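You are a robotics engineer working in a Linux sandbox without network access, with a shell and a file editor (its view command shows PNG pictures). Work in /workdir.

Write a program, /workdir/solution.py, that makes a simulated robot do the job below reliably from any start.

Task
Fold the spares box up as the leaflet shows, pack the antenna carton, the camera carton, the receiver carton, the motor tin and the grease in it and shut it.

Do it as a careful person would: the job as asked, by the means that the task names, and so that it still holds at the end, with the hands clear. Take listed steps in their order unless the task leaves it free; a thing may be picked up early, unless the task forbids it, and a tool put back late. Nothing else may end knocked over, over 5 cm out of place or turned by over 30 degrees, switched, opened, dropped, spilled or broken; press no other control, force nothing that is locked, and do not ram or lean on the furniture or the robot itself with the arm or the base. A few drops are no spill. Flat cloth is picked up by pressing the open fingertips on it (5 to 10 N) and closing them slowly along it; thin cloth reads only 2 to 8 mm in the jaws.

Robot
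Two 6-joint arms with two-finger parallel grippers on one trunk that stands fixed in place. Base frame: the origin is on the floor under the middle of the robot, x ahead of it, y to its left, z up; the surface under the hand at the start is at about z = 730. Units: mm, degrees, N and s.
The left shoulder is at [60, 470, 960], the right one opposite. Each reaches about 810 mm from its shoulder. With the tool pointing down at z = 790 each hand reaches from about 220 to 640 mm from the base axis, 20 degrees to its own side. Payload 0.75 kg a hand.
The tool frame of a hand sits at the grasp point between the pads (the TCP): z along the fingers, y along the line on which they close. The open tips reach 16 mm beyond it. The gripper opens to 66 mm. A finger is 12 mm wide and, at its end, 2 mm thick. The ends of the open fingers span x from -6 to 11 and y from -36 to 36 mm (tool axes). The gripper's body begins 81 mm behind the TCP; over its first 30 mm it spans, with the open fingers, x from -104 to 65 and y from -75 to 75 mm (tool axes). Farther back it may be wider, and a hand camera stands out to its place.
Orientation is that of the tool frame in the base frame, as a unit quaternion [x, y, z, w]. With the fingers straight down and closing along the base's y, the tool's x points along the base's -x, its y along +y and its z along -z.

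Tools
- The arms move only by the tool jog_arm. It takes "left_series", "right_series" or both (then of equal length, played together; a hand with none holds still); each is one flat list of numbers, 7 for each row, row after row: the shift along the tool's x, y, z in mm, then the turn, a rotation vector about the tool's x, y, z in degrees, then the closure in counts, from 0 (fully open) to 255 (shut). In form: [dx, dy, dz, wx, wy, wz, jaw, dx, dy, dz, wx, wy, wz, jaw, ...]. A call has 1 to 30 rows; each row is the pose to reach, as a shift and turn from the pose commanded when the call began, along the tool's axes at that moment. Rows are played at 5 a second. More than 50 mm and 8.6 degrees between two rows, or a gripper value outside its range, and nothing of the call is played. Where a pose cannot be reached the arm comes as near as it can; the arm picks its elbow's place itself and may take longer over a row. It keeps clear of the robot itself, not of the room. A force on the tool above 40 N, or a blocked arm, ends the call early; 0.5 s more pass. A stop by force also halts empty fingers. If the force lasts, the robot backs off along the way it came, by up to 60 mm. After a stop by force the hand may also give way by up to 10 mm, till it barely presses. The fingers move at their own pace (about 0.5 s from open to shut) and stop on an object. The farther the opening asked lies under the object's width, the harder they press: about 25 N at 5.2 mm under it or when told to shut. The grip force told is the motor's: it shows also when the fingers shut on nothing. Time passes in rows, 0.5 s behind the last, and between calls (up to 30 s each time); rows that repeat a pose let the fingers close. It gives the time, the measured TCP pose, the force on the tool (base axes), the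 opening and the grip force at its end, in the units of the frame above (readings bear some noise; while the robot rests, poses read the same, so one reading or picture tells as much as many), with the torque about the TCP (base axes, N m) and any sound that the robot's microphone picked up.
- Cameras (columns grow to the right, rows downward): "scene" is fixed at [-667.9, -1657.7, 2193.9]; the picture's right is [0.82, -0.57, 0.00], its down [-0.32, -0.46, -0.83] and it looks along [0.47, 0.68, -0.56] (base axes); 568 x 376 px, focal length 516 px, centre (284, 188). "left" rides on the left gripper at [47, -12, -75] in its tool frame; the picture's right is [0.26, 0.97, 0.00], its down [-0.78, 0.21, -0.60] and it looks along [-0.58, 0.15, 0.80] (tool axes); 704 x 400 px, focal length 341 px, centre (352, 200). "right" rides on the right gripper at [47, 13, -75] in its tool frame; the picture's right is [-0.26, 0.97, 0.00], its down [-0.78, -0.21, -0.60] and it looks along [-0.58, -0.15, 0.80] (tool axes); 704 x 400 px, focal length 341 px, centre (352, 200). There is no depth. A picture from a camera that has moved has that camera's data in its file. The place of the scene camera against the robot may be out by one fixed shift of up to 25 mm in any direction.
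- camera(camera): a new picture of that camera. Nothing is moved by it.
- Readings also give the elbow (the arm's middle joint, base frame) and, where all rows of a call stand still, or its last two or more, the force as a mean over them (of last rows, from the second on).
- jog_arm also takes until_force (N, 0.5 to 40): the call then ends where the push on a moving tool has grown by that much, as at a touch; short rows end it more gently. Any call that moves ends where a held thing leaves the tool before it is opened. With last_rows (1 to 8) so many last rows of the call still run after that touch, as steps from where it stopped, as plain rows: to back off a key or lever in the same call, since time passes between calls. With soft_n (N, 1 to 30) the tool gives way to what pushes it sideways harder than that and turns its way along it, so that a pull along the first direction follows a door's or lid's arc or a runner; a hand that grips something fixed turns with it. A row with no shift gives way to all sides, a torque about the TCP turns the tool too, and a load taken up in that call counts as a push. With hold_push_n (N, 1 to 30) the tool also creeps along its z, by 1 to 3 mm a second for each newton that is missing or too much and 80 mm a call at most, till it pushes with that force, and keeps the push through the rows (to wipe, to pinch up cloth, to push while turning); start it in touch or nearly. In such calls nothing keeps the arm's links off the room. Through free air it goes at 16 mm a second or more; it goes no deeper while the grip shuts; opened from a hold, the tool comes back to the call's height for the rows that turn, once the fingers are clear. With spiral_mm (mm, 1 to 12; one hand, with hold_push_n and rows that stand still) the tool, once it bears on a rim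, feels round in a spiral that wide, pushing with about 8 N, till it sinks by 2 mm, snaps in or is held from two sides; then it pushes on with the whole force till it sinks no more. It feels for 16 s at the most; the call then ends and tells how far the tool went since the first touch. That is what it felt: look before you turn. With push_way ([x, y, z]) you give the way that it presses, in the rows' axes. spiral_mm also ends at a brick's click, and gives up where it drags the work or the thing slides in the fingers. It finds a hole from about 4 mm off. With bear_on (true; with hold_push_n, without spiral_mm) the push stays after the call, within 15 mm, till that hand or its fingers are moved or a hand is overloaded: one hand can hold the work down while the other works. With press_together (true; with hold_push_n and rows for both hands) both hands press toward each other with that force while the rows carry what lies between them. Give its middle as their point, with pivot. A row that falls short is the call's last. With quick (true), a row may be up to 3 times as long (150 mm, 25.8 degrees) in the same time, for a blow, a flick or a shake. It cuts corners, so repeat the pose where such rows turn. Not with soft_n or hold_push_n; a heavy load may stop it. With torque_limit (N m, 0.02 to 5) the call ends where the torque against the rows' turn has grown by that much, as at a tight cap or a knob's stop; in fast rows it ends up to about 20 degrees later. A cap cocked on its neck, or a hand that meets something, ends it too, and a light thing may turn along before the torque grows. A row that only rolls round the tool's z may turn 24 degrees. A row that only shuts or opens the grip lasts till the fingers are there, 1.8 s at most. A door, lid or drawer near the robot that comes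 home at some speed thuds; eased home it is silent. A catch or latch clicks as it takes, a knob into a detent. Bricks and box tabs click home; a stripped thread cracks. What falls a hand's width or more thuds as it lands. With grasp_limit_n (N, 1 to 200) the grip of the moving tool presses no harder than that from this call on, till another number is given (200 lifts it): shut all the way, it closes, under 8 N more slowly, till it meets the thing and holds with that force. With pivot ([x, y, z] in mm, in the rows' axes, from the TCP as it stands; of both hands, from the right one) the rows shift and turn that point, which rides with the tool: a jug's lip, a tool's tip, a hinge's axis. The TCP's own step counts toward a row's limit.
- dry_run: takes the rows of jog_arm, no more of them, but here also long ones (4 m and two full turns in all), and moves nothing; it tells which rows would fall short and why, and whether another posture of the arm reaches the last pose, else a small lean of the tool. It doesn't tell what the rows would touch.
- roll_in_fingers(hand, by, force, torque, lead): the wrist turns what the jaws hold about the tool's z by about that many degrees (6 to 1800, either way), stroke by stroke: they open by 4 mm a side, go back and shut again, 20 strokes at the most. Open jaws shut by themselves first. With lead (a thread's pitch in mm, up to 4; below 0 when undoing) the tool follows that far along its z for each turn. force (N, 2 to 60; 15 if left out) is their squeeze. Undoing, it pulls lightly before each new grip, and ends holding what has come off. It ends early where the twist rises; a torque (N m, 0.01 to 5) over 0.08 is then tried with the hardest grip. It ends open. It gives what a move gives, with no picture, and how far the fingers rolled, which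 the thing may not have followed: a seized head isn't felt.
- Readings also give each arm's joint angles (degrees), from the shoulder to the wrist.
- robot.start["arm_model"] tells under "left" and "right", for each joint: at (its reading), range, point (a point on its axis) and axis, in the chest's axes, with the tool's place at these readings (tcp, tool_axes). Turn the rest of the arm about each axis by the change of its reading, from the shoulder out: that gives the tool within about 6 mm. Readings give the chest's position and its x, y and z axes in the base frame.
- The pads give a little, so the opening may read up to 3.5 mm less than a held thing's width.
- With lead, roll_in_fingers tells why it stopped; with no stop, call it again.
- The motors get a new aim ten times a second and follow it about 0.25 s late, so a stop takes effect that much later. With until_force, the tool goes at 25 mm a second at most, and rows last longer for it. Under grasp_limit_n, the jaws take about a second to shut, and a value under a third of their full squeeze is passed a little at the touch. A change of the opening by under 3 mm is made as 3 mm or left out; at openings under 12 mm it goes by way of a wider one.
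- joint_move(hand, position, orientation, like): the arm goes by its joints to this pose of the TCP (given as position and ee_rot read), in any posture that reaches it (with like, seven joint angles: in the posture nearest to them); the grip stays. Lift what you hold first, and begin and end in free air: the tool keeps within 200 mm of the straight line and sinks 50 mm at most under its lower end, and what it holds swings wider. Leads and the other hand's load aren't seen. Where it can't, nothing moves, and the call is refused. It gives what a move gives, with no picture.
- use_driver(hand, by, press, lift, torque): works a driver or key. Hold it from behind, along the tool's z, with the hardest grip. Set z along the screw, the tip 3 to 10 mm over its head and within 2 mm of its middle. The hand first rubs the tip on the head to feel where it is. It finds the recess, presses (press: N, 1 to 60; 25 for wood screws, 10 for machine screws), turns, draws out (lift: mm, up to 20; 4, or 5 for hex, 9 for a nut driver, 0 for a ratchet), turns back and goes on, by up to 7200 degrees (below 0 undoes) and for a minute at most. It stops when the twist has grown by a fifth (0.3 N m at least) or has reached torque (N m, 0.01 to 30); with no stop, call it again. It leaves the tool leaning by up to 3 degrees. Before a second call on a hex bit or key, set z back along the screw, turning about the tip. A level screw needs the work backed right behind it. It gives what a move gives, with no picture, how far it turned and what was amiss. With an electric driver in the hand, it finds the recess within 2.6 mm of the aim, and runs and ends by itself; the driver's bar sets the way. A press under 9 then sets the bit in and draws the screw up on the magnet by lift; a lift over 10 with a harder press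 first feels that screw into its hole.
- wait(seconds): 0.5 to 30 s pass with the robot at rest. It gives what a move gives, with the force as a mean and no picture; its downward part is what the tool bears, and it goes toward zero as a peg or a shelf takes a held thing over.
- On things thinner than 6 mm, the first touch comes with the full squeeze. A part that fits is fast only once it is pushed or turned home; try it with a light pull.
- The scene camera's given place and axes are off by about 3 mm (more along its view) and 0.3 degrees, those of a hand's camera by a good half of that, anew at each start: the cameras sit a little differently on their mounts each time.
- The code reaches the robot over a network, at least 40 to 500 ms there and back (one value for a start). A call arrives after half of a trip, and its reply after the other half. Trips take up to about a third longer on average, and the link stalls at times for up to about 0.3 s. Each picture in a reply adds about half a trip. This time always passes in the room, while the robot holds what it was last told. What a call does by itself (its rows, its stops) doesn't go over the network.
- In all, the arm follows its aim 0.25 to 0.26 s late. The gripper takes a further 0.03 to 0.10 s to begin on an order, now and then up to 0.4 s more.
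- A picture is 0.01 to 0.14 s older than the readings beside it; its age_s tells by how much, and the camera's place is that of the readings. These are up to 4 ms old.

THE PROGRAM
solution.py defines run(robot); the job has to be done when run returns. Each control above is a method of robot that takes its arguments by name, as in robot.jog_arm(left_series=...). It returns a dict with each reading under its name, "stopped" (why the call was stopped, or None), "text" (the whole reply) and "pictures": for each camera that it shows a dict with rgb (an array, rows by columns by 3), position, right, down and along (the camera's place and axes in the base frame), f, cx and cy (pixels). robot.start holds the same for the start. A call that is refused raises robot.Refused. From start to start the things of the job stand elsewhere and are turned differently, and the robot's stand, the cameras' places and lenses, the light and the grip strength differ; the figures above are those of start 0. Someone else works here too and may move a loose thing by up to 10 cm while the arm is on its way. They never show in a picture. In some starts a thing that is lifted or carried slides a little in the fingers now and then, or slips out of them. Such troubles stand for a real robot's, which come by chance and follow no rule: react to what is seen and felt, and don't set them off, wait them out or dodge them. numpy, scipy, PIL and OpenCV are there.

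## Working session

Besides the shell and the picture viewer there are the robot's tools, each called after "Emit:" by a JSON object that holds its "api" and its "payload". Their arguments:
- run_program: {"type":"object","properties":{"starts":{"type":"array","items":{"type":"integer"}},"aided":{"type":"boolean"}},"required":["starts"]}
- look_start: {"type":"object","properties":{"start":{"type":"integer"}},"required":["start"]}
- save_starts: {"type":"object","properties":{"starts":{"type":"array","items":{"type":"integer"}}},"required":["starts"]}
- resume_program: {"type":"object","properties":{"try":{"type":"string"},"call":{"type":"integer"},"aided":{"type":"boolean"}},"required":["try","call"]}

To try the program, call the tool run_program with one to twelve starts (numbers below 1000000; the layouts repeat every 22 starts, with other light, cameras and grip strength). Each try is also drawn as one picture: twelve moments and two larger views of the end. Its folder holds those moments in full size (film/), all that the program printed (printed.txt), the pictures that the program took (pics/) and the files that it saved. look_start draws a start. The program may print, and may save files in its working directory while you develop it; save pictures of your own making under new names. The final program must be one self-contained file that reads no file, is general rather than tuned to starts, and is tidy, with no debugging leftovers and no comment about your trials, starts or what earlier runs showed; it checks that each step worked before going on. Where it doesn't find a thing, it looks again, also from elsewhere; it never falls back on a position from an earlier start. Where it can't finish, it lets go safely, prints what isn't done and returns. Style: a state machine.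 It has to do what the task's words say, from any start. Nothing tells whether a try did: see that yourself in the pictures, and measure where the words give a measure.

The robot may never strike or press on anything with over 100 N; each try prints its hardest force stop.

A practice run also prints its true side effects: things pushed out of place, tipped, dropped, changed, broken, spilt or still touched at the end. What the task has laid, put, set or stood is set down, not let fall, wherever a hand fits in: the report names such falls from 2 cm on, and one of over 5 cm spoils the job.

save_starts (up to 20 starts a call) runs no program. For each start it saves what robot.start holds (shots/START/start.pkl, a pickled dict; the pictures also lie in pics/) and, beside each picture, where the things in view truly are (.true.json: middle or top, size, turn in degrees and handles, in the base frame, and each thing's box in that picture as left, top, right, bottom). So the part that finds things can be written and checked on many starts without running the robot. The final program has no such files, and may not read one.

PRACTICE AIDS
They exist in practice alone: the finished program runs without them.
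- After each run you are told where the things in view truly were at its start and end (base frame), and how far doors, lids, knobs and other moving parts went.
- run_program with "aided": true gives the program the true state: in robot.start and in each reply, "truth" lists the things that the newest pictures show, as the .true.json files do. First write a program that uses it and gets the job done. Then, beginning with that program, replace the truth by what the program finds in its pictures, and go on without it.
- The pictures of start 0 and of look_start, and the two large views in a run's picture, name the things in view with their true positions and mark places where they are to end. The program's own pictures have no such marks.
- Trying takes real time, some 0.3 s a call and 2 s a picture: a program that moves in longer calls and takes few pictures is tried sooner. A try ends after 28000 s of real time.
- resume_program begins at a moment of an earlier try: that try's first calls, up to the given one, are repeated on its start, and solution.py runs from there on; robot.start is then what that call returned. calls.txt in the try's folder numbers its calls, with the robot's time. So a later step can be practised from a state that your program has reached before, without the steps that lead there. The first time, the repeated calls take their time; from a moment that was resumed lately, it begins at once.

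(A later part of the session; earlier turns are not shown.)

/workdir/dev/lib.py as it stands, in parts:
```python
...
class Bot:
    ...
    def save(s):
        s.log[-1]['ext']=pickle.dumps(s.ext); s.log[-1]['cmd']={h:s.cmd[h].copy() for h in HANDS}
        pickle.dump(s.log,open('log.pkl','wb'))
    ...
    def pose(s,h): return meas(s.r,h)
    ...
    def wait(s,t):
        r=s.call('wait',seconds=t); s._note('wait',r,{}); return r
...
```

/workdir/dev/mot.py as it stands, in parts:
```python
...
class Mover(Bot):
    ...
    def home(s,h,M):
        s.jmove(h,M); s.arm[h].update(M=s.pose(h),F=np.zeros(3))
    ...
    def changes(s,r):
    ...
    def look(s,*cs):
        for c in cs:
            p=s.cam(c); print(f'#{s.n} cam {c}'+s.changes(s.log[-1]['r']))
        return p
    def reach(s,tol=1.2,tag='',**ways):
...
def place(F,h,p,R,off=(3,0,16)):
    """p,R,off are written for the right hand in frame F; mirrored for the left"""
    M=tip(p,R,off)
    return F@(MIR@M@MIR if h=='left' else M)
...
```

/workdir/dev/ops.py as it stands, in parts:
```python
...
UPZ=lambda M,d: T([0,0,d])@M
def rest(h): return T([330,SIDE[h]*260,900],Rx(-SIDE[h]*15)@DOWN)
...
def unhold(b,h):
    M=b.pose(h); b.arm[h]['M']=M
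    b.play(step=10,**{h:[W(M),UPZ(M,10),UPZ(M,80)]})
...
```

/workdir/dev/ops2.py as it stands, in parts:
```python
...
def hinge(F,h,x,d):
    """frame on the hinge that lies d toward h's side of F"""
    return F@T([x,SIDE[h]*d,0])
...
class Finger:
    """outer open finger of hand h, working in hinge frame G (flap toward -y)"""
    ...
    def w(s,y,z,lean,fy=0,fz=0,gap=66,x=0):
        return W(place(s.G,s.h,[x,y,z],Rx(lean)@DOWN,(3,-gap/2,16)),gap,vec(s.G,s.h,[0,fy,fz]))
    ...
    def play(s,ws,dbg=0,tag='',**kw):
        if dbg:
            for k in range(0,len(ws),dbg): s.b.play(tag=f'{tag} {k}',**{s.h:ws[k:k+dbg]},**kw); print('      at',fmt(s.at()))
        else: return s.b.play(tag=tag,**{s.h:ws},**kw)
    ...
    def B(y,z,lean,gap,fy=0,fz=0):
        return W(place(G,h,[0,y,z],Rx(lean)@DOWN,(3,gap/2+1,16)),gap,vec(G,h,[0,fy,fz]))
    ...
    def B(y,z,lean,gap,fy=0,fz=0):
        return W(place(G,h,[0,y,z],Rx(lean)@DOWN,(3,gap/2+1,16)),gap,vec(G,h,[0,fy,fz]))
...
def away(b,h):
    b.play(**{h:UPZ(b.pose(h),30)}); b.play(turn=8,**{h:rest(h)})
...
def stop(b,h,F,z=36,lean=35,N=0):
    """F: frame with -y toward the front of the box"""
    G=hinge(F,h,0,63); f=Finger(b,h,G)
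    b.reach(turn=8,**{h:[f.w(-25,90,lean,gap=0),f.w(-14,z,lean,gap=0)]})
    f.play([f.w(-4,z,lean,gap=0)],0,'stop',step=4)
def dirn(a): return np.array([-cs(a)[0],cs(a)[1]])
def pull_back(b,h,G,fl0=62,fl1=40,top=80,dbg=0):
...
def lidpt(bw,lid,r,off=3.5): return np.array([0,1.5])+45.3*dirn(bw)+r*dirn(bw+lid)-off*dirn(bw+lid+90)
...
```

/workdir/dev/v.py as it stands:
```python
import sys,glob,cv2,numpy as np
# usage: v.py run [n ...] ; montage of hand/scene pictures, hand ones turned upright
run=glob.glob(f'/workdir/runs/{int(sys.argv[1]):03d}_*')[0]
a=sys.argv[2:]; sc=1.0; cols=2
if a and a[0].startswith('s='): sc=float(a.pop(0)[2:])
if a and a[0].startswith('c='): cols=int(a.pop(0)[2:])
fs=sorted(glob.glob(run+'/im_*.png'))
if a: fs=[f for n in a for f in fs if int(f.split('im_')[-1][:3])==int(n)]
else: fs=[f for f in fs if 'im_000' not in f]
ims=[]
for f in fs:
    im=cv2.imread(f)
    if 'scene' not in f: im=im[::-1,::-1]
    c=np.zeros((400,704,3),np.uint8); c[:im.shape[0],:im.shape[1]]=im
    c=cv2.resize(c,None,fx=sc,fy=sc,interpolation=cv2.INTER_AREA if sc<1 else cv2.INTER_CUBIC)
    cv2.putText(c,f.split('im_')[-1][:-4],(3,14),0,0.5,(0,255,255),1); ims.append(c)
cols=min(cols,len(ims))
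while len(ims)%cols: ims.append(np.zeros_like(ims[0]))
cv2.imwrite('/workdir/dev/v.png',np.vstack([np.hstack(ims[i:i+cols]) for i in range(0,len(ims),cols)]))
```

```bash
cd /workdir
cat > /tmp/pack.py <<'E'
import numpy as np, itertools
from scipy.optimize import minimize
rng=np.random.default_rng(0)
names=['antenna','camera','receiver','tin','grease']
size={'antenna':(92,24),'camera':(46,38),'receiver':(56,34),'tin':(46,46),'grease':(36,36)}
rnd={'tin','grease'}
def sd(a,b):  # (cx,cy,hx,hy,r)
    dx=abs(a[0]-b[0])-a[2]-b[2]; dy=abs(a[1]-b[1])-a[3]-b[3]
    return (np.hypot(max(dx,0),max(dy,0))+min(max(dx,dy),0))-a[4]-b[4]
def cons(x,order,ax):
    m=x[-1]; out=[]; done=[]
    for i,n in enumerate(order):
        u,v=x[2*i:2*i+2]; L,Wd=size[n]; a=ax[i]  # a=0: closing along u
        hu,hv=(Wd/2,L/2) if a==0 else (L/2,Wd/2)
        it=(u,v,0,0,L/2) if n in rnd else (u,v,hu,hv,0)
        out+=[u-hu+48-m,53-u-hu-m,77-v-hv-m,77+v-hv-m]
        for d in done: out.append(sd(it,d)-m)
        for s in (1,-1):
            def F(t,w): 
                c=s*(Wd/2+t/2); return (u+c,v,t/2,w,0) if a==0 else (u,v+c,w,t/2,0)
            f=F(17.5,17)
            out+=[f[0]-f[2]+52.5-m+3,84.5-f[1]-f[3]-m+3,84.5+f[1]-f[3]-m+3,sd(f,(56,60,2,25,0))-m+3,sd(f,(56,-60,2,25,0))-m+3]
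            f=F(7.5,9.5)
            for d in done: out.append(sd(f,d)-m+1)
        done.append(it)
    return np.array(out)
best=[]
import time; t0=time.time()
while time.time()-t0<100:
    order=[names[i] for i in rng.permutation(5)]; ax=rng.integers(0,2,5)
    x0=np.r_[np.c_[rng.uniform(-30,30,5),rng.uniform(-60,60,5)].ravel(),-10]
    r=minimize(lambda x:-x[-1],x0,jac=lambda x:np.r_[np.zeros(10),-1],constraints=dict(type='ineq',fun=cons,args=(order,ax)),method='SLSQP',options=dict(maxiter=40))
    if cons(r.x,order,ax).min()>-0.05: best.append((r.x[-1],order,ax,r.x))
best.sort(key=lambda b:-b[0]); print(len(best))
for m,o,a,x in best[:10]: print(round(m,1),[(n,'uv'[k],round(x[2*i]),round(x[2*i+1])) for i,(n,k) in enumerate(zip(o,a))])
E
python3 /tmp/pack.py
```

```text
4809
4.5 [('grease', 'v', 26, 42), ('antenna', 'v', 3, -53), ('camera', 'v', -19, 46), ('tin', 'v', -20, -7), ('receiver', 'u', 32, -9)]
3.7 [('grease', 'u', 31, -1), ('tin', 'v', -12, -10), ('receiver', 'u', -17, 45), ('antenna', 'v', 3, -54), ('camera', 'v', 26, 47)]
3.7 [('antenna', 'v', 2, 54), ('receiver', 'u', -17, 11), ('camera', 'u', 14, -50), ('grease', 'v', -26, -46), ('tin', 'v', 26, 9)]
3.5 [('antenna', 'v', 2, 54), ('camera', 'u', -14, 6), ('tin', 'v', 18, -44), ('receiver', 'u', 32, 11), ('grease', 'v', -26, -48)]
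3.2 [('tin', 'u', -12, -42), ('antenna', 'v', 1, 55), ('receiver', 'u', -18, 12), ('grease', 'v', 32, -49), ('camera', 'v', 25, 1)]
3.0 [('tin', 'v', -22, -43), ('camera', 'v', 27, -38), ('grease', 'u', 32, 13), ('antenna', 'v', 4, 55), ('receiver', 'u', -13, 12)]
3.0 [('antenna', 'v', 1, -55), ('camera', 'v', -22, 35), ('tin', 'v', 27, 44), ('grease', 'v', -27, -15), ('receiver', 'u', 21, -10)]
3.0 [('camera', 'u', -16, -2), ('tin', 'u', -12, -51), ('receiver', 'v', 22, 50), ('grease', 'v', -27, 49), ('antenna', 'u', 28, -16)]
3.0 [('grease', 'u', -17, 19), ('tin', 'v', 27, -43), ('camera', 'v', -22, -27), ('receiver', 'u', 33, 12), ('antenna', 'v', 4, 55)]
3.0 [('camera', 'v', -22, -44), ('receiver', 'u', 11, 46), ('tin', 'v', 27, -43), ('grease', 'v', -27, 43), ('antenna', 'v', 2, -3)]
```

```bash
cd /workdir
cat >> dev/ops2.py <<'E'
LAYOUT=[('camera carton','left',-19,-46,'v',0),('receiver carton','left',-14,48,'v',0),('motor tin','right',-10,2,'u',0),('grease','right',30,-46,'v',0),('antenna carton','right',38,26,'u',-14)]
def pack(b,name,h,u,v,ax,off):
    t=b.things[name]; c=np.array(t['centre']); L,Wd,H=t['size']; B=b.box()
    I1=B@T([u,v,3],Rz(0 if ax=='v' else 90))
    lean=SIDE[h]*18 if ax=='v' else 0
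    best=None
    for flip in (0,180):
        Gp=tip([off,0,H-11],Ry(lean)@Rz(flip)@DOWN)
        for yaw in (range(0,360,15) if L==Wd else (t['yaw'],t['yaw']+180)):
            I0=T([c[0],c[1],730],Rz(yaw)); qs=[ik(h,UPZ(I@Gp,d),b.q(h)) for I in (I0,I1) for d in (0,60)]
            if min(map(margin,qs))<3: continue
            cost=abs(qs[0][5]-qs[2][5])+0.5*abs(qs[2][5])+abs(qs[0][3])+abs(qs[2][3])
            if best is None or cost<best[0]: best=(cost,I0@Gp,I1@Gp)
    _,A,P=best
    b.home(h,UPZ(A,90)); b.reach(**{h:W(UPZ(A,30),66)}); b.play(step=12,**{h:A}); b.play(**{h:W(A,Wd-6)},hold=2,tag='grip '+name)
    b.reach(turn=8,**{h:[UPZ(A,60),UPZ(P,58)]})
    b.play(step=10,tag='down',**{h:[UPZ(P,0)]}); b.play(step=10,**{h:[W(P,Wd+4),W(P,Wd+4),UPZ(P,80)]},tag='put')
    t=b.things[name]; print('   at',fmt(ap(inv(b.box()),t['centre'])),t['yaw'],t['tilt'])
E
cat > solution.py <<'E'
import sys; sys.path.insert(0,'/workdir/dev')
from ops2 import *
def run(robot):
    b=Mover(robot,('047_start6',359))
    try:
        b.play(turn=8,left=rest('left'))
        unhold(b,'right'); away(b,'right')
        for i,it in enumerate(LAYOUT):
            pack(b,*it)
            if i==1: away(b,'left')
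        b.play(right=UPZ(b.pose('right'),30)); b.look('right')
    finally: b.save()
E
```

```text
(no output)
```

Emit:
{"api": "resume_program", "payload": {"try": "047_start6", "call": 359, "aided": true}}

```text
start 6: the program ran to its end; ended at 828 s after 59 calls; force stops 0; side effects: none; picture: runs/048_start6/film.png
truly, at the start (base frame, mm): spares box middle [322.0, 60.0, 731.0], turned -90.0 degrees; antenna carton middle [547.0, -234.0, 740.0], turned 53.0 degrees; spares box inside top [324.0, 60.0, 733.0], turned -90.0 degrees; camera carton middle [442.0, 286.0, 740.0], turned 54.0 degrees; receiver carton middle [334.0, 242.0, 739.0], turned 167.0 degrees; motor tin middle [316.0, -153.0, 741.0], turned -92.0 degrees; grease middle [427.0, -118.0, 740.0], turned 28.0 degrees; spares box right side middle [321.0, -49.0, 731.0], turned to 0.0 degrees (shut 90.0, open 0.0); spares box right back ear middle [405.0, -50.0, 731.0], turned to 0.0 degrees (shut 90.0, open 0.0); spares box right front ear middle [235.0, -49.0, 731.0], turned to -0.0 degrees (shut 90.0, open 0.0); spares box left side middle [323.0, 169.0, 731.0], turned to 0.0 degrees (shut 90.0, open 0.0); spares box left back ear middle [406.0, 168.0, 731.0], turned to 0.0 degrees (shut 90.0, open 0.0); spares box right lid wing middle [487.0, -40.0, 731.0], turned to 0.0 degrees (shut 90.0, open 0.0); spares box left front ear middle [236.0, 169.0, 731.0], turned to -0.0 degrees (shut 90.0, open 0.0); spares box back wall middle [406.0, 59.0, 731.0], turned to -0.0 degrees (shut 90.0, open 0.0); spares box left lid wing middle [489.0, 157.0, 731.0], turned to 0.0 degrees (shut 90.0, open 0.0)
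truly, at the end (base frame, mm): spares box middle [332.0, -32.0, 731.0], turned -4.0 degrees; antenna carton middle [306.0, 6.0, 743.0], turned 173.0 degrees; spares box inside top [332.0, -31.0, 733.0], turned -4.0 degrees; camera carton middle [375.0, -55.0, 743.0], turned 86.0 degrees; receiver carton middle [286.0, -42.0, 742.0], turned 85.0 degrees; motor tin middle [331.0, -44.0, 744.0], turned -51.0 degrees; grease middle [376.0, -6.0, 743.0], turned 68.0 degrees; spares box left back ear middle [275.0, 27.0, 754.0], turned to 96.0 degrees (shut 90.0, open 0.0); spares box wall top middle [328.0, -91.0, 776.0], turned to 90.8 degrees (shut 90.0, open 0.0); spares box right back ear middle [397.0, 19.0, 754.0], turned to 95.0 degrees (shut 90.0, open 0.0); spares box left side middle [246.0, -26.0, 754.0], turned to 89.2 degrees (shut 90.0, open 0.0); spares box back wall middle [338.0, 52.0, 731.0], turned to 0.0 degrees (shut 90.0, open 0.0); spares box inner wall middle [328.0, -87.0, 754.0], turned to 88.3 degrees (shut 90.0, open 0.0); spares box front wall middle [328.0, -94.0, 754.0], turned to 89.4 degrees (shut 90.0, open 0.0); spares box right side middle [418.0, -38.0, 754.0], turned to 90.2 degrees (shut 90.0, open 0.0); spares box lid flap middle [348.0, 195.0, 748.0], turned to 61.9 degrees (shut 90.0, open 0.0)
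truly, parts that move: spares box right side turns from 90 (shut) to 0 (open) degrees: 0 at the start, 0 to 90.9 on the way, 90.2 at the end; spares box right back ear turns from 90 (shut) to 0 (open) degrees: 0 at the start, 0 to 172 on the way, 95 at the end; spares box right front ear turns from 90 (shut) to 0 (open) degrees: -0 at the start, -0 to -0 on the way, -0 at the end; spares box left side turns from 90 (shut) to 0 (open) degrees: 0 at the start, 0 to 89.2 on the way, 89.2 at the end; spares box left back ear turns from 90 (shut) to 0 (open) degrees: 0 at the start, 0 to 96.1 on the way, 96 at the end; spares box right lid wing turns from 90 (shut) to 0 (open) degrees: 0 at the start, 0 to 93.1 on the way, 93.1 at the end; spares box left front ear turns from 90 (shut) to 0 (open) degrees: -0 at the start, -0 to -0 on the way, -0 at the end; spares box back wall turns from 90 (shut) to 0 (open) degrees: -0 at the start, -0 to 0.1 on the way, 0 at the end
#369 grip camera carton |L e=[3.6 -0.1 2.1] F=[-4 1 2] g=37 box=[333 -31 732]@86
#373 down |L e=[-0.3 1.0 1.2] F=[-6 10 2] g=37 box=[333 -31 731]@86
#374 put |L e=[-0.0 -0.1 -1.3] F=[3 -4 -5] g=42 box=[335 -32 732]@86
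   at [-20.0 -43.5 14.0] 86.0 0
#379 grip receiver carton |L e=[1.1 -0.8 0.7] F=[-5 0 2] g=32
#382 down |L e=[0.8 1.6 -1.3] F=[-3 7 4] g=32 box=[335 -32 731]@86
#383 put |L e=[2.1 1.5 -3.1] F=[1 -3 -4] g=38 box=[330 -32 731]@86
   at [-13.2 45.2 12.0] 85.0 0
#391 grip motor tin |R e=[-1.7 -0.6 -0.8] F=[-2 -1 4] g=44
#395 down |R e=[1.1 0.1 2.8] F=[0 1 2] g=44
#396 put |R e=[1.0 -0.2 0.4] F=[0 0 -4] g=50
   at [-11.0 0.2 14.0] -51.0 0
#402 grip grease |R e=[-0.4 0.3 -1.3] F=[-4 -0 3] g=35
#406 down |R e=[-1.9 0.2 -1.4] F=[-3 -3 2] g=35
#407 put |R e=[-2.4 -0.1 -2.9] F=[1 1 -4] g=40 box=[332 -32 731]@86
   at [29.0 -42.1 13.0] 68.0 0
#411 grip antenna carton |R e=[-0.7 -0.0 -1.2] F=[-5 -2 4] g=22
#415 down |R e=[-1.8 -0.8 -1.2] F=[0 0 2] g=22
#416 put |R e=[-3.0 -1.0 -4.7] F=[0 1 -4] g=28
   at [36.1 28.6 13.0] 173.0 0
#418 cam right
```

```bash
cd /workdir; python3 dev/v.py 48 c=1 418
```

```text
(no output)
```

View /workdir/dev/v.png

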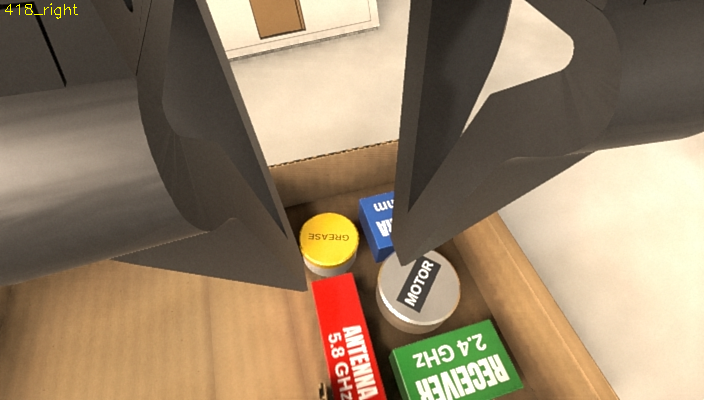

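```bash
cd /workdir
cat > solution.py <<'E'
import sys; sys.path.insert(0,'/workdir/dev')
from ops2 import *
def run(robot):
    b=Mover(robot,('048_start6',418))
    try:
        away(b,'right')
        F=b.box()@T(R=Rz(-90))
        stop(b,'right',F,z=36,lean=40)
        F=b.box()@T(R=Rz(-90))
        h='left'; G=hinge(F,h,0,62)
        pull_back(b,h,G,fl0=62,fl1=55,top=56,dbg=3)
        f=Finger(b,h,G)
        def P(bw,lid,lean,ft=0,back=0):
            p=lidpt(bw,lid,114,1.5+back)-16*dirn(max(bw+lid,113-lean))
            return f.w(*p,lean,*(ft*dirn(bw+lid+90)),0)
        b.reach(left=[f.w(-200,120,40,gap=0),P(14,0,52,0,10)])
        K=np.array([[20,2,52,0],[45,10,50,1],[70,15,42,1.5],[86,25,35,2],[88,45,35,2],[89,56,35,2]])
        f.play([P(*(K[i]+(K[i+1]-K[i])*t/3)) for i in range(len(K)-1) for t in (1,2,3)],3,'sweep',step=10)
    finally: b.save()
E
```

```text
(no output)
```

Emit:
{"api": "resume_program", "payload": {"try": "048_start6", "call": 418, "aided": true}}

```text
start 6: the program ran to its end; ended at 867 s after 21 calls; force stops 0; side effects: spares box front is still touched; spares box lid is still touched; picture: runs/049_start6/film.png
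truly, at the start (base frame, mm): spares box middle [322.0, 60.0, 731.0], turned -90.0 degrees; antenna carton middle [547.0, -234.0, 740.0], turned 53.0 degrees; spares box inside top [324.0, 60.0, 733.0], turned -90.0 degrees; camera carton middle [442.0, 286.0, 740.0], turned 54.0 degrees; receiver carton middle [334.0, 242.0, 739.0], turned 167.0 degrees; motor tin middle [316.0, -153.0, 741.0], turned -92.0 degrees; grease middle [427.0, -118.0, 740.0], turned 28.0 degrees; spares box right side middle [321.0, -49.0, 731.0], turned to 0.0 degrees (shut 90.0, open 0.0); spares box right back ear middle [405.0, -50.0, 731.0], turned to 0.0 degrees (shut 90.0, open 0.0); spares box right front ear middle [235.0, -49.0, 731.0], turned to -0.0 degrees (shut 90.0, open 0.0); spares box left side middle [323.0, 169.0, 731.0], turned to 0.0 degrees (shut 90.0, open 0.0); spares box left back ear middle [406.0, 168.0, 731.0], turned to 0.0 degrees (shut 90.0, open 0.0); spares box right lid wing middle [487.0, -40.0, 731.0], turned to 0.0 degrees (shut 90.0, open 0.0); spares box left front ear middle [236.0, 169.0, 731.0], turned to -0.0 degrees (shut 90.0, open 0.0); spares box back wall middle [406.0, 59.0, 731.0], turned to -0.0 degrees (shut 90.0, open 0.0); spares box left lid wing middle [489.0, 157.0, 731.0], turned to 0.0 degrees (shut 90.0, open 0.0)
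truly, at the end (base frame, mm): spares box middle [333.0, -32.0, 732.0], turned -4.0 degrees; antenna carton middle [306.0, 7.0, 743.0], turned 173.0 degrees; spares box inside top [333.0, -30.0, 733.0], turned -4.0 degrees; camera carton middle [376.0, -56.0, 744.0], turned 86.0 degrees; receiver carton middle [286.0, -42.0, 742.0], turned 86.0 degrees; motor tin middle [331.0, -44.0, 744.0], turned -51.0 degrees; grease middle [377.0, -5.0, 743.0], turned 68.0 degrees; spares box wall top middle [329.0, -90.0, 777.0], turned to 90.3 degrees (shut 90.0, open 0.0); spares box front wall middle [329.0, -94.0, 754.0], turned to 89.4 degrees (shut 90.0, open 0.0); spares box inner wall middle [329.0, -87.0, 754.0], turned to 88.7 degrees (shut 90.0, open 0.0); spares box lid middle [334.0, -19.0, 807.0], turned to 56.5 degrees (shut 90.0, open 0.0); spares box lid flap middle [329.0, -82.0, 829.0], turned to 61.3 degrees (shut 90.0, open 0.0); spares box right lid wing middle [414.0, -35.0, 795.0], turned to 93.0 degrees (shut 90.0, open 0.0); spares box left lid wing middle [251.0, -24.0, 795.0], turned to 91.3 degrees (shut 90.0, open 0.0); spares box back wall middle [337.0, 29.0, 754.0], turned to 90.8 degrees (shut 90.0, open 0.0); spares box right side middle [419.0, -38.0, 754.0], turned to 90.1 degrees (shut 90.0, open 0.0)
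truly, parts that move: spares box right side turns from 90 (shut) to 0 (open) degrees: 0 at the start, 0 to 90.9 on the way, 90.1 at the end; spares box right back ear turns from 90 (shut) to 0 (open) degrees: 0 at the start, 0 to 95.2 on the way, 95 at the end; spares box right front ear turns from 90 (shut) to 0 (open) degrees: -0 at the start, -0 to -0 on the way, -0 at the end; spares box left side turns from 90 (shut) to 0 (open) degrees: 0 at the start, 0 to 89.4 on the way, 89.4 at the end; spares box left back ear turns from 90 (shut) to 0 (open) degrees: 0 at the start, 0 to 96 on the way, 96 at the end; spares box right lid wing turns from 90 (shut) to 0 (open) degrees: 0 at the start, 0 to 93.1 on the way, 93 at the end; spares box left front ear turns from 90 (shut) to 0 (open) degrees: -0 at the start, -0 to -0 on the way, -0 at the end; spares box back wall turns from 90 (shut) to 0 (open) degrees: -0 at the start, -0 to 90.8 on the way, 90.8 at the end
#424 stop |R e=[-0.0 -0.3 0.2] F=[-4 -4 3] g=0
#427 pinch |L e=[2.8 -0.0 -0.5] F=[-2 4 2] g=2 box=[333 -34 731]@86
#428 pull 0 |L e=[3.8 2.7 1.4] F=[-1 -1 -5] g=2 box=[336 -31 736]@86 tilt=4 LID=4
      at [3.7 -160.6 53.3]
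#429 pull 3 |L e=[4.8 5.0 2.4] F=[-5 6 0] g=2 box=[338 -30 740]@86 tilt=6 LID=9
      at [4.6 -146.7 90.9]
#430 pull 6 |L e=[5.6 5.3 2.9] F=[-4 9 1] g=2 box=[339 -31 739]@85 tilt=6 FLAP=58 LID=14
      at [5.3 -122.1 123.1]
#431 pull 9 |L e=[3.1 2.3 4.9] F=[-6 11 0] g=2 box=[339 -32 738]@85 tilt=5 FLAP=53
      at [3.0 -87.0 149.9]
#432 back |L e=[0.1 -0.7 0.2] F=[-0 -0 -5] g=24 box=[333 -31 731]@86 FLAP=61 LID=0
#435 sweep 0 |L e=[1.3 1.3 -0.2] F=[0 2 -5] g=0 box=[333 -30 734]@86 tilt=2 LID=10
      at [1.2 -92.7 111.6]
#436 sweep 3 |L e=[-0.4 0.4 -1.3] F=[-5 5 0] g=0
      at [-0.4 -25.9 140.3]
#437 sweep 6 |L e=[-1.9 1.1 -2.6] F=[-5 8 1] g=0 box=[333 -32 732]@86 LID=19
      at [-2.1 29.6 136.1]
#438 sweep 9 |L e=[1.0 1.7 -4.6] F=[-4 9 2] g=0 box=[333 -32 731]@86 LID=43 BW=91
      at [0.8 62.3 114.8]
#439 sweep 12 |L e=[1.0 2.5 -5.6] F=[-4 8 2] g=0 box=[333 -32 732]@86 LID=56
      at [0.8 75.9 98.5]
```

```bash
cd /workdir
cat > solution.py <<'E'
import sys; sys.path.insert(0,'/workdir/dev')
from ops2 import *
def run(robot):
    b=Mover(robot,('049_start6',432))
    try:
        F=b.box()@T(R=Rz(-90))
        h='left'; G=hinge(F,h,0,62); f=Finger(b,h,G)
        def P(bw,lid,lean,ft=0,r=98,gap=0,back=0,fy=0):
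            p=lidpt(bw,lid,r+16,2+back)-16*dirn(max(bw+lid,113-lean))
            Fv=ft*dirn(bw+lid+90)+[fy,0]
            return W(place(G,h,[0,*p],Rx(lean)@DOWN,(3,gap/2+1,16)),gap,vec(G,h,[0,*Fv]))
        def seq(K,sub=3):
            K=np.array(K,float); return [K[i]+(K[i+1]-K[i])*t/sub for i in range(len(K)-1) for t in range(1,sub+1)]
        b.reach(left=[f.w(-200,120,40,gap=0),P(14,0,52,back=10)])
        f.play([P(*k) for k in seq([[20,2,52,0,98,0],[45,10,52,1,98,0],[70,12,52,1.5,98,0],[84,14,52,2,80,30],[86,22,54,3,52,64],[90,45,53,4,52,64]])],3,'sweep',step=10)
        def C(lid,ft=5,fy=4):
            a=lidpt(90,lid,52,2); c=np.array([-2.5,32]); d=a-c
            lean=np.degrees(np.arctan2(d[1],d[0])); gap=np.linalg.norm(d)-2
            return W(place(G,h,[0,*a],Rx(lean)@DOWN,(3,gap/2+1,16)),gap,vec(G,h,[0,*(ft*dirn(lid+180)+[fy,0])]))
        f.play([C(l) for l in (50,55,60,64)],2,'clamp',step=10)
        G2=hinge(F,'right',0,0); g=Finger(b,'right',G2)
        def K(lid,fl,ft,off=2,rho=22):
            p=lidpt(90,lid,112.7,0)+rho*dirn(90+lid+fl)-off*dirn(180+lid+fl); Fv=ft*dirn(180+lid+fl)
            return g.w(62-p[0],p[1],45,-Fv[0],Fv[1],0)
        b.play(step=10,tag='to flap',right=[g.w(-80,36,42,gap=0),g.w(-92,75,45,gap=0),K(64,62,0,10)],left=C(64,5,1))
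        b.play(step=6,tag='push flap',right=[K(64,62,0),K(64,85,3),K(64,110,6)],left=[C(64,5,1),C(64,5,4),C(64,5,8)])
        b.play(step=6,tag='tuck',right=[K(70,108,6),K(77,102,6)],left=[C(70,5,8),C(77,6,8)])
        b.play(step=6,tag='release',right=[K(77,90,0),K(77,90,0,20)],left=[C(77,7,4),C(77,7,3)])
        b.look('scene')
        b.play(step=6,tag='down',left=[C(84,9,3),C(90,12,3)])
        b.play(step=6,tag='down',left=[C(90,17,3)],hold=2)
        b.look('scene')
    finally: b.save()
E
```

```text
(no output)
```

Emit:
{"api": "resume_program", "payload": {"try": "049_start6", "call": 432, "aided": true}}

```text
start 6: the program ran to its end; ended at 883 s after 18 calls; force stops 0; side effects: spares box lid is still touched; picture: runs/050_start6/film.png
truly, at the start (base frame, mm): spares box middle [322.0, 60.0, 731.0], turned -90.0 degrees; antenna carton middle [547.0, -234.0, 740.0], turned 53.0 degrees; spares box inside top [324.0, 60.0, 733.0], turned -90.0 degrees; camera carton middle [442.0, 286.0, 740.0], turned 54.0 degrees; receiver carton middle [334.0, 242.0, 739.0], turned 167.0 degrees; motor tin middle [316.0, -153.0, 741.0], turned -92.0 degrees; grease middle [427.0, -118.0, 740.0], turned 28.0 degrees; spares box right side middle [321.0, -49.0, 731.0], turned to 0.0 degrees (shut 90.0, open 0.0); spares box right back ear middle [405.0, -50.0, 731.0], turned to 0.0 degrees (shut 90.0, open 0.0); spares box right front ear middle [235.0, -49.0, 731.0], turned to -0.0 degrees (shut 90.0, open 0.0); spares box left side middle [323.0, 169.0, 731.0], turned to 0.0 degrees (shut 90.0, open 0.0); spares box left back ear middle [406.0, 168.0, 731.0], turned to 0.0 degrees (shut 90.0, open 0.0); spares box right lid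 wing middle [487.0, -40.0, 731.0], turned to 0.0 degrees (shut 90.0, open 0.0); spares box left front ear middle [236.0, 169.0, 731.0], turned to -0.0 degrees (shut 90.0, open 0.0); spares box back wall middle [406.0, 59.0, 731.0], turned to -0.0 degrees (shut 90.0, open 0.0); spares box left lid wing middle [489.0, 157.0, 731.0], turned to 0.0 degrees (shut 90.0, open 0.0)
truly, at the end (base frame, mm): spares box middle [326.0, -39.0, 731.0], turned -3.0 degrees; spares box inside top [326.0, -37.0, 733.0], turned -3.0 degrees; camera carton middle [370.0, -62.0, 743.0], turned 88.0 degrees; grease middle [370.0, -11.0, 743.0], turned 69.0 degrees; spares box wall top middle [323.0, -97.0, 777.0], turned to 90.3 degrees (shut 90.0, open 0.0); spares box back wall middle [329.0, 23.0, 754.0], turned to 90.7 degrees (shut 90.0, open 0.0); spares box lid middle [326.0, -34.0, 773.0], turned to 92.7 degrees (shut 90.0, open 0.0); spares box front wall middle [323.0, -100.0, 754.0], turned to 89.4 degrees (shut 90.0, open 0.0); spares box lid flap middle [324.0, -90.0, 752.0], turned to 87.5 degrees (shut 90.0, open 0.0); spares box right back ear middle [390.0, 16.0, 754.0], turned to 91.8 degrees (shut 90.0, open 0.0); spares box left lid wing middle [245.0, -32.0, 756.0], turned to 90.9 degrees (shut 90.0, open 0.0); spares box right lid wing middle [407.0, -40.0, 756.0], turned to 92.5 degrees (shut 90.0, open 0.0); spares box left side middle [240.0, -34.0, 754.0], turned to 89.7 degrees (shut 90.0, open 0.0); spares box right side middle [412.0, -43.0, 754.0], turned to 90.1 degrees (shut 90.0, open 0.0); race tray middle [268.0, -380.0, 742.0], turned -90.0 degrees; box leaflet middle [707.0, 66.0, 863.0], turned -87.0 degrees
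truly, parts that move: spares box right side turns from 90 (shut) to 0 (open) degrees: 0 at the start, 0 to 90.2 on the way, 90.1 at the end; spares box right back ear turns from 90 (shut) to 0 (open) degrees: 0 at the start, 0 to 95.8 on the way, 91.8 at the end; spares box right front ear turns from 90 (shut) to 0 (open) degrees: -0 at the start, -0 to -0 on the way, -0 at the end; spares box left side turns from 90 (shut) to 0 (open) degrees: 0 at the start, 0 to 89.7 on the way, 89.7 at the end; spares box left back ear turns from 90 (shut) to 0 (open) degrees: 0 at the start, 0 to 96 on the way, 91.9 at the end; spares box right lid wing turns from 90 (shut) to 0 (open) degrees: 0 at the start, 0 to 93.1 on the way, 92.5 at the end; spares box left front ear turns from 90 (shut) to 0 (open) degrees: -0 at the start, -0 to -0 on the way, -0 at the end; spares box back wall turns from 90 (shut) to 0 (open) degrees: -0 at the start, -0 to 90.8 on the way, 90.7 at the end
#436 sweep 0 |L e=[1.8 0.6 1.6] F=[0 1 -4] g=0 box=[333 -31 733]@86 tilt=2 LID=10
      at [1.8 -92.6 112.6]
#437 sweep 3 |L e=[-0.1 -0.3 0.2] F=[-5 4 2] g=0 box=[333 -29 737]@86 tilt=5
      at [-0.1 -31.5 140.2]
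#438 sweep 6 |L e=[-0.8 -1.6 0.4] F=[-5 6 2] g=30 box=[332 -32 731]@87 BW=89
      at [-0.6 -13.1 101.9]
#439 sweep 9 |L e=[-1.6 -0.7 0.3] F=[1 1 3] g=64 box=[332 -32 732]@87 LID=16 BW=91
      at [-1.3 -26.4 44.4]
#440 sweep 12 |L e=[1.2 1.7 -3.6] F=[-4 8 4] g=64 box=[332 -32 732]@86 LID=46
      at [0.8 -5.7 29.6]
#441 clamp 0 |L e=[-1.5 -1.0 -4.6] F=[3 4 -4] g=62 box=[332 -34 731]@87 LID=57
      at [-1.7 -1.1 28.0]
#442 clamp 2 |L e=[-2.3 -0.9 -3.4] F=[2 5 -0] g=60 LID=66
      at [-2.5 -0.5 29.5]
#443 to flap |R e=[-0.6 -0.3 0.1] F=[1 -0 -5] g=0 |L e=[-5.8 -3.6 -2.5] F=[-2 3 -0] g=60 box=[328 -37 731]@87
#444 push flap |R e=[3.3 -1.6 0.1] F=[-3 -10 3] g=0 |L e=[-5.4 -4.2 -1.9] F=[2 7 -1] g=60 box=[329 -41 731]@88 FLAP=133 LID=71 BW=84 LBE=90 RBE=90
#445 tuck |R e=[-0.3 -0.6 -0.3] F=[2 -5 2] g=0 |L e=[-7.9 -5.9 -0.5] F=[-3 10 7] g=59 box=[328 -41 731]@88 FLAP=126 LID=81 BW=86
#446 release |R e=[-1.3 -0.6 -0.8] F=[5 5 -6] g=0 |L e=[-10.4 -5.3 -4.9] F=[0 1 4] g=57 box=[326 -40 731]@87 FLAP=91 LID=86
#447 cam scene
#448 down |L e=[-12.1 -4.7 -3.5] F=[-6 11 18] g=54 box=[326 -39 731]@87 BW=91 LID=93 FLAP=88 LBE=92 RBE=92
#449 down |L e=[-12.0 -4.6 -3.6] F=[-6 9 24] g=54
#450 cam scene
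```

```bash
cd /workdir
cat > solution.py <<'E'
import sys; sys.path.insert(0,'/workdir/dev')
from ops2 import *
def run(robot):
    b=Mover(robot,('050_start6',450))
    try:
        print([e['r'].get('heard') for e in b.log[-8:]])
        M=b.pose('left'); b.arm['left']['M']=M
        b.play(step=6,tag='off',left=[W(M),T([0,12,12])@M,T([0,60,70])@M])
        b.play(turn=8,left=rest('left'),right=rest('right'))
        b.look('scene')
        for i in range(3):
            r=b.wait(10); print(b.changes(r))
        b.look('left','right','scene')
    finally: b.save()
E
```

```text
(no output)
```

Emit:
{"api": "resume_program", "payload": {"try": "050_start6", "call": 450, "aided": true}}

```text
start 6: the program ran to its end; ended at 923 s after 9 calls; force stops 0; side effects: none; picture: runs/051_start6/film.png
truly, at the start (base frame, mm): spares box middle [322.0, 60.0, 731.0], turned -90.0 degrees; antenna carton middle [547.0, -234.0, 740.0], turned 53.0 degrees; spares box inside top [324.0, 60.0, 733.0], turned -90.0 degrees; camera carton middle [442.0, 286.0, 740.0], turned 54.0 degrees; receiver carton middle [334.0, 242.0, 739.0], turned 167.0 degrees; motor tin middle [316.0, -153.0, 741.0], turned -92.0 degrees; grease middle [427.0, -118.0, 740.0], turned 28.0 degrees; spares box right side middle [321.0, -49.0, 731.0], turned to 0.0 degrees (shut 90.0, open 0.0); spares box right back ear middle [405.0, -50.0, 731.0], turned to 0.0 degrees (shut 90.0, open 0.0); spares box right front ear middle [235.0, -49.0, 731.0], turned to -0.0 degrees (shut 90.0, open 0.0); spares box left side middle [323.0, 169.0, 731.0], turned to 0.0 degrees (shut 90.0, open 0.0); spares box left back ear middle [406.0, 168.0, 731.0], turned to 0.0 degrees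 (shut 90.0, open 0.0); spares box right lid wing middle [487.0, -40.0, 731.0], turned to 0.0 degrees (shut 90.0, open 0.0); spares box left front ear middle [236.0, 169.0, 731.0], turned to -0.0 degrees (shut 90.0, open 0.0); spares box back wall middle [406.0, 59.0, 731.0], turned to -0.0 degrees (shut 90.0, open 0.0); spares box left lid wing middle [489.0, 157.0, 731.0], turned to 0.0 degrees (shut 90.0, open 0.0)
truly, at the end (base frame, mm): spares box inside top [324.0, -34.0, 733.0], turned -3.0 degrees; spares box wall top middle [321.0, -95.0, 777.0], turned to 90.3 degrees (shut 90.0, open 0.0); race tray middle [268.0, -380.0, 742.0], turned -90.0 degrees; spares box front wall middle [321.0, -98.0, 754.0], turned to 89.3 degrees (shut 90.0, open 0.0); spares box lid flap middle [322.0, -86.0, 752.0], turned to 84.0 degrees (shut 90.0, open 0.0); spares box lid middle [325.0, -29.0, 773.0], turned to 95.6 degrees (shut 90.0, open 0.0); spares box back wall middle [328.0, 26.0, 754.0], turned to 87.5 degrees (shut 90.0, open 0.0); spares box right side middle [411.0, -40.0, 754.0], turned to 90.1 degrees (shut 90.0, open 0.0); spares box right lid wing middle [406.0, -35.0, 757.0], turned to 92.5 degrees (shut 90.0, open 0.0); spares box left side middle [238.0, -32.0, 754.0], turned to 89.8 degrees (shut 90.0, open 0.0); spares box left lid wing middle [243.0, -27.0, 757.0], turned to 90.9 degrees (shut 90.0, open 0.0); box leaflet middle [707.0, 66.0, 863.0], turned -87.0 degrees
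truly, parts that move: spares box right side turns from 90 (shut) to 0 (open) degrees: 0 at the start, 0 to 90.2 on the way, 90.1 at the end; spares box right back ear turns from 90 (shut) to 0 (open) degrees: 0 at the start, 0 to 95.8 on the way, 90.1 at the end; spares box right front ear turns from 90 (shut) to 0 (open) degrees: -0 at the start, -0 to -0 on the way, -0 at the end; spares box left side turns from 90 (shut) to 0 (open) degrees: 0 at the start, 0 to 89.8 on the way, 89.8 at the end; spares box left back ear turns from 90 (shut) to 0 (open) degrees: 0 at the start, 0 to 95.9 on the way, 91.9 at the end; spares box right lid wing turns from 90 (shut) to 0 (open) degrees: 0 at the start, 0 to 93.1 on the way, 92.5 at the end; spares box left front ear turns from 90 (shut) to 0 (open) degrees: -0 at the start, -0 to -0 on the way, -0 at the end; spares box back wall turns from 90 (shut) to 0 (open) degrees: -0 at the start, -0 to 90.8 on the way, 87.5 at the end
[None, None, None, None, None, None, None, None]
#451 off |L e=[-2.3 1.3 -3.6] F=[5 -7 -4] g=54 box=[324 -36 731]@87 FLAP=84 LID=96 BW=88 RBE=90
#453 cam scene



#457 cam left
#458 cam right
#459 cam scene
```

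```bash
cd /workdir; python3 dev/v.py 51 c=2 457 458
cat > solution.py <<'E'
import sys; sys.path.insert(0,'/workdir/dev')
from ops2 import *
def run(robot):
    b=Mover(robot,('050_start6',447))
    try:
        M=b.pose('left'); b.arm['left']['M']=M
        b.play(step=6,tag='off',left=[W(M),T([0,12,12])@M,T([0,60,70])@M])
        b.look('scene')
        for i in range(2):
            r=b.wait(10); print(b.changes(r))
    finally: b.save()
E
```

```text
(no output)
```

View /workdir/dev/v.png

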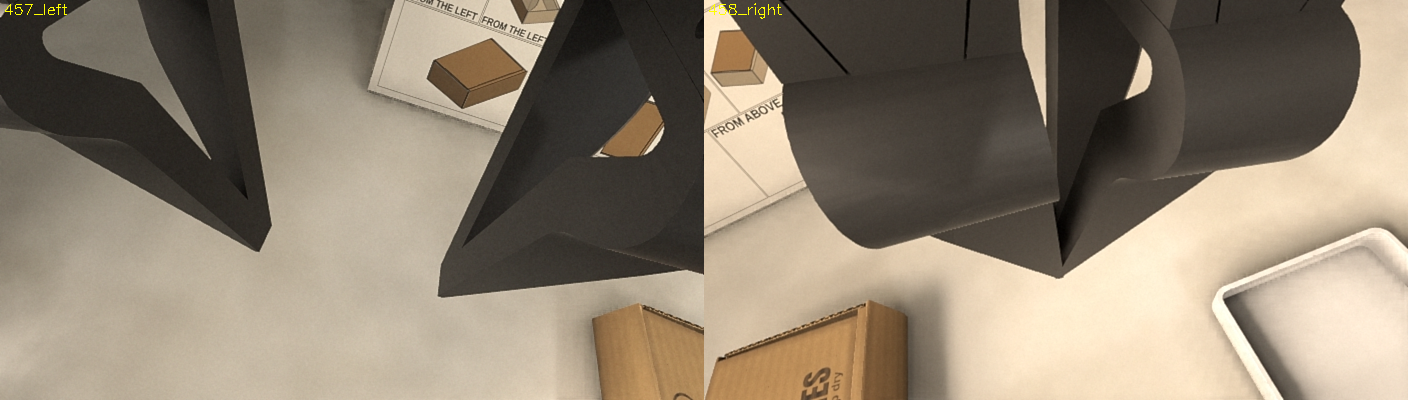

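Emit:
{"api": "resume_program", "payload": {"try": "050_start6", "call": 447, "aided": true}}

```text
start 6: the program ran to its end; ended at 906 s after 4 calls; force stops 0; side effects: none; picture: runs/052_start6/film.png
truly, at the start (base frame, mm): spares box middle [322.0, 60.0, 731.0], turned -90.0 degrees; antenna carton middle [547.0, -234.0, 740.0], turned 53.0 degrees; spares box inside top [324.0, 60.0, 733.0], turned -90.0 degrees; camera carton middle [442.0, 286.0, 740.0], turned 54.0 degrees; receiver carton middle [334.0, 242.0, 739.0], turned 167.0 degrees; motor tin middle [316.0, -153.0, 741.0], turned -92.0 degrees; grease middle [427.0, -118.0, 740.0], turned 28.0 degrees; spares box right side middle [321.0, -49.0, 731.0], turned to 0.0 degrees (shut 90.0, open 0.0); spares box right back ear middle [405.0, -50.0, 731.0], turned to 0.0 degrees (shut 90.0, open 0.0); spares box right front ear middle [235.0, -49.0, 731.0], turned to -0.0 degrees (shut 90.0, open 0.0); spares box left side middle [323.0, 169.0, 731.0], turned to 0.0 degrees (shut 90.0, open 0.0); spares box left back ear middle [406.0, 168.0, 731.0], turned to 0.0 degrees (shut 90.0, open 0.0); spares box right lid wing middle [487.0, -40.0, 731.0], turned to 0.0 degrees (shut 90.0, open 0.0); spares box left front ear middle [236.0, 169.0, 731.0], turned to -0.0 degrees (shut 90.0, open 0.0); spares box back wall middle [406.0, 59.0, 731.0], turned to -0.0 degrees (shut 90.0, open 0.0); spares box left lid wing middle [489.0, 157.0, 731.0], turned to 0.0 degrees (shut 90.0, open 0.0)
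truly, at the end (base frame, mm): spares box middle [326.0, -40.0, 731.0], turned -3.0 degrees; antenna carton middle [298.0, -2.0, 743.0], turned 175.0 degrees; grease middle [369.0, -12.0, 743.0], turned 69.0 degrees; spares box wall top middle [323.0, -98.0, 777.0], turned to 90.3 degrees (shut 90.0, open 0.0); spares box lid flap middle [323.0, -89.0, 771.0], turned to 90.8 degrees (shut 90.0, open 0.0); spares box front wall middle [323.0, -101.0, 754.0], turned to 89.3 degrees (shut 90.0, open 0.0); spares box lid middle [326.0, -32.0, 783.0], turned to 86.8 degrees (shut 90.0, open 0.0); spares box back wall middle [328.0, 23.0, 754.0], turned to 86.6 degrees (shut 90.0, open 0.0); spares box right side middle [412.0, -44.0, 754.0], turned to 90.1 degrees (shut 90.0, open 0.0); spares box left lid wing middle [244.0, -32.0, 767.0], turned to 91.1 degrees (shut 90.0, open 0.0); spares box left side middle [239.0, -36.0, 754.0], turned to 89.3 degrees (shut 90.0, open 0.0); spares box right back ear middle [389.0, 16.0, 754.0], turned to 89.3 degrees (shut 90.0, open 0.0); race tray middle [268.0, -380.0, 742.0], turned -90.0 degrees; box leaflet middle [707.0, 66.0, 863.0], turned -87.0 degrees
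truly, parts that move: spares box right side turns from 90 (shut) to 0 (open) degrees: 0 at the start, 0 to 90.2 on the way, 90.1 at the end; spares box right back ear turns from 90 (shut) to 0 (open) degrees: 0 at the start, 0 to 95.8 on the way, 89.3 at the end; spares box right front ear turns from 90 (shut) to 0 (open) degrees: -0 at the start, -0 to -0 on the way, -0 at the end; spares box left side turns from 90 (shut) to 0 (open) degrees: 0 at the start, 0 to 89.4 on the way, 89.3 at the end; spares box left back ear turns from 90 (shut) to 0 (open) degrees: 0 at the start, 0 to 95.9 on the way, 89.3 at the end; spares box right lid wing turns from 90 (shut) to 0 (open) degrees: 0 at the start, 0 to 93.1 on the way, 92.8 at the end; spares box left front ear turns from 90 (shut) to 0 (open) degrees: -0 at the start, -0 to -0 on the way, -0 at the end; spares box back wall turns from 90 (shut) to 0 (open) degrees: -0 at the start, -0 to 90.8 on the way, 86.6 at the end
#448 off |L e=[-2.5 0.8 -2.5] F=[5 -6 -4] g=57
#449 cam scene
```

```bash
cd /workdir
python3 - <<'E'
import cv2,numpy as np,glob
ims=[]
for s in range(22):
    f=glob.glob(f'/workdir/shots/{s}/pics/*left.png')[0]
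    im=cv2.resize(cv2.imread(f)[::-1,::-1],None,fx=0.5,fy=0.5,interpolation=cv2.INTER_AREA); cv2.putText(im,str(s),(3,14),0,0.5,(0,255,255),1); ims.append(im)
ims+= [np.zeros_like(ims[0])]*2
cv2.imwrite('/workdir/dev/v.png',np.vstack([np.hstack(ims[i:i+4]) for i in range(0,24,4)]))
E
```

```text
(no output)
```

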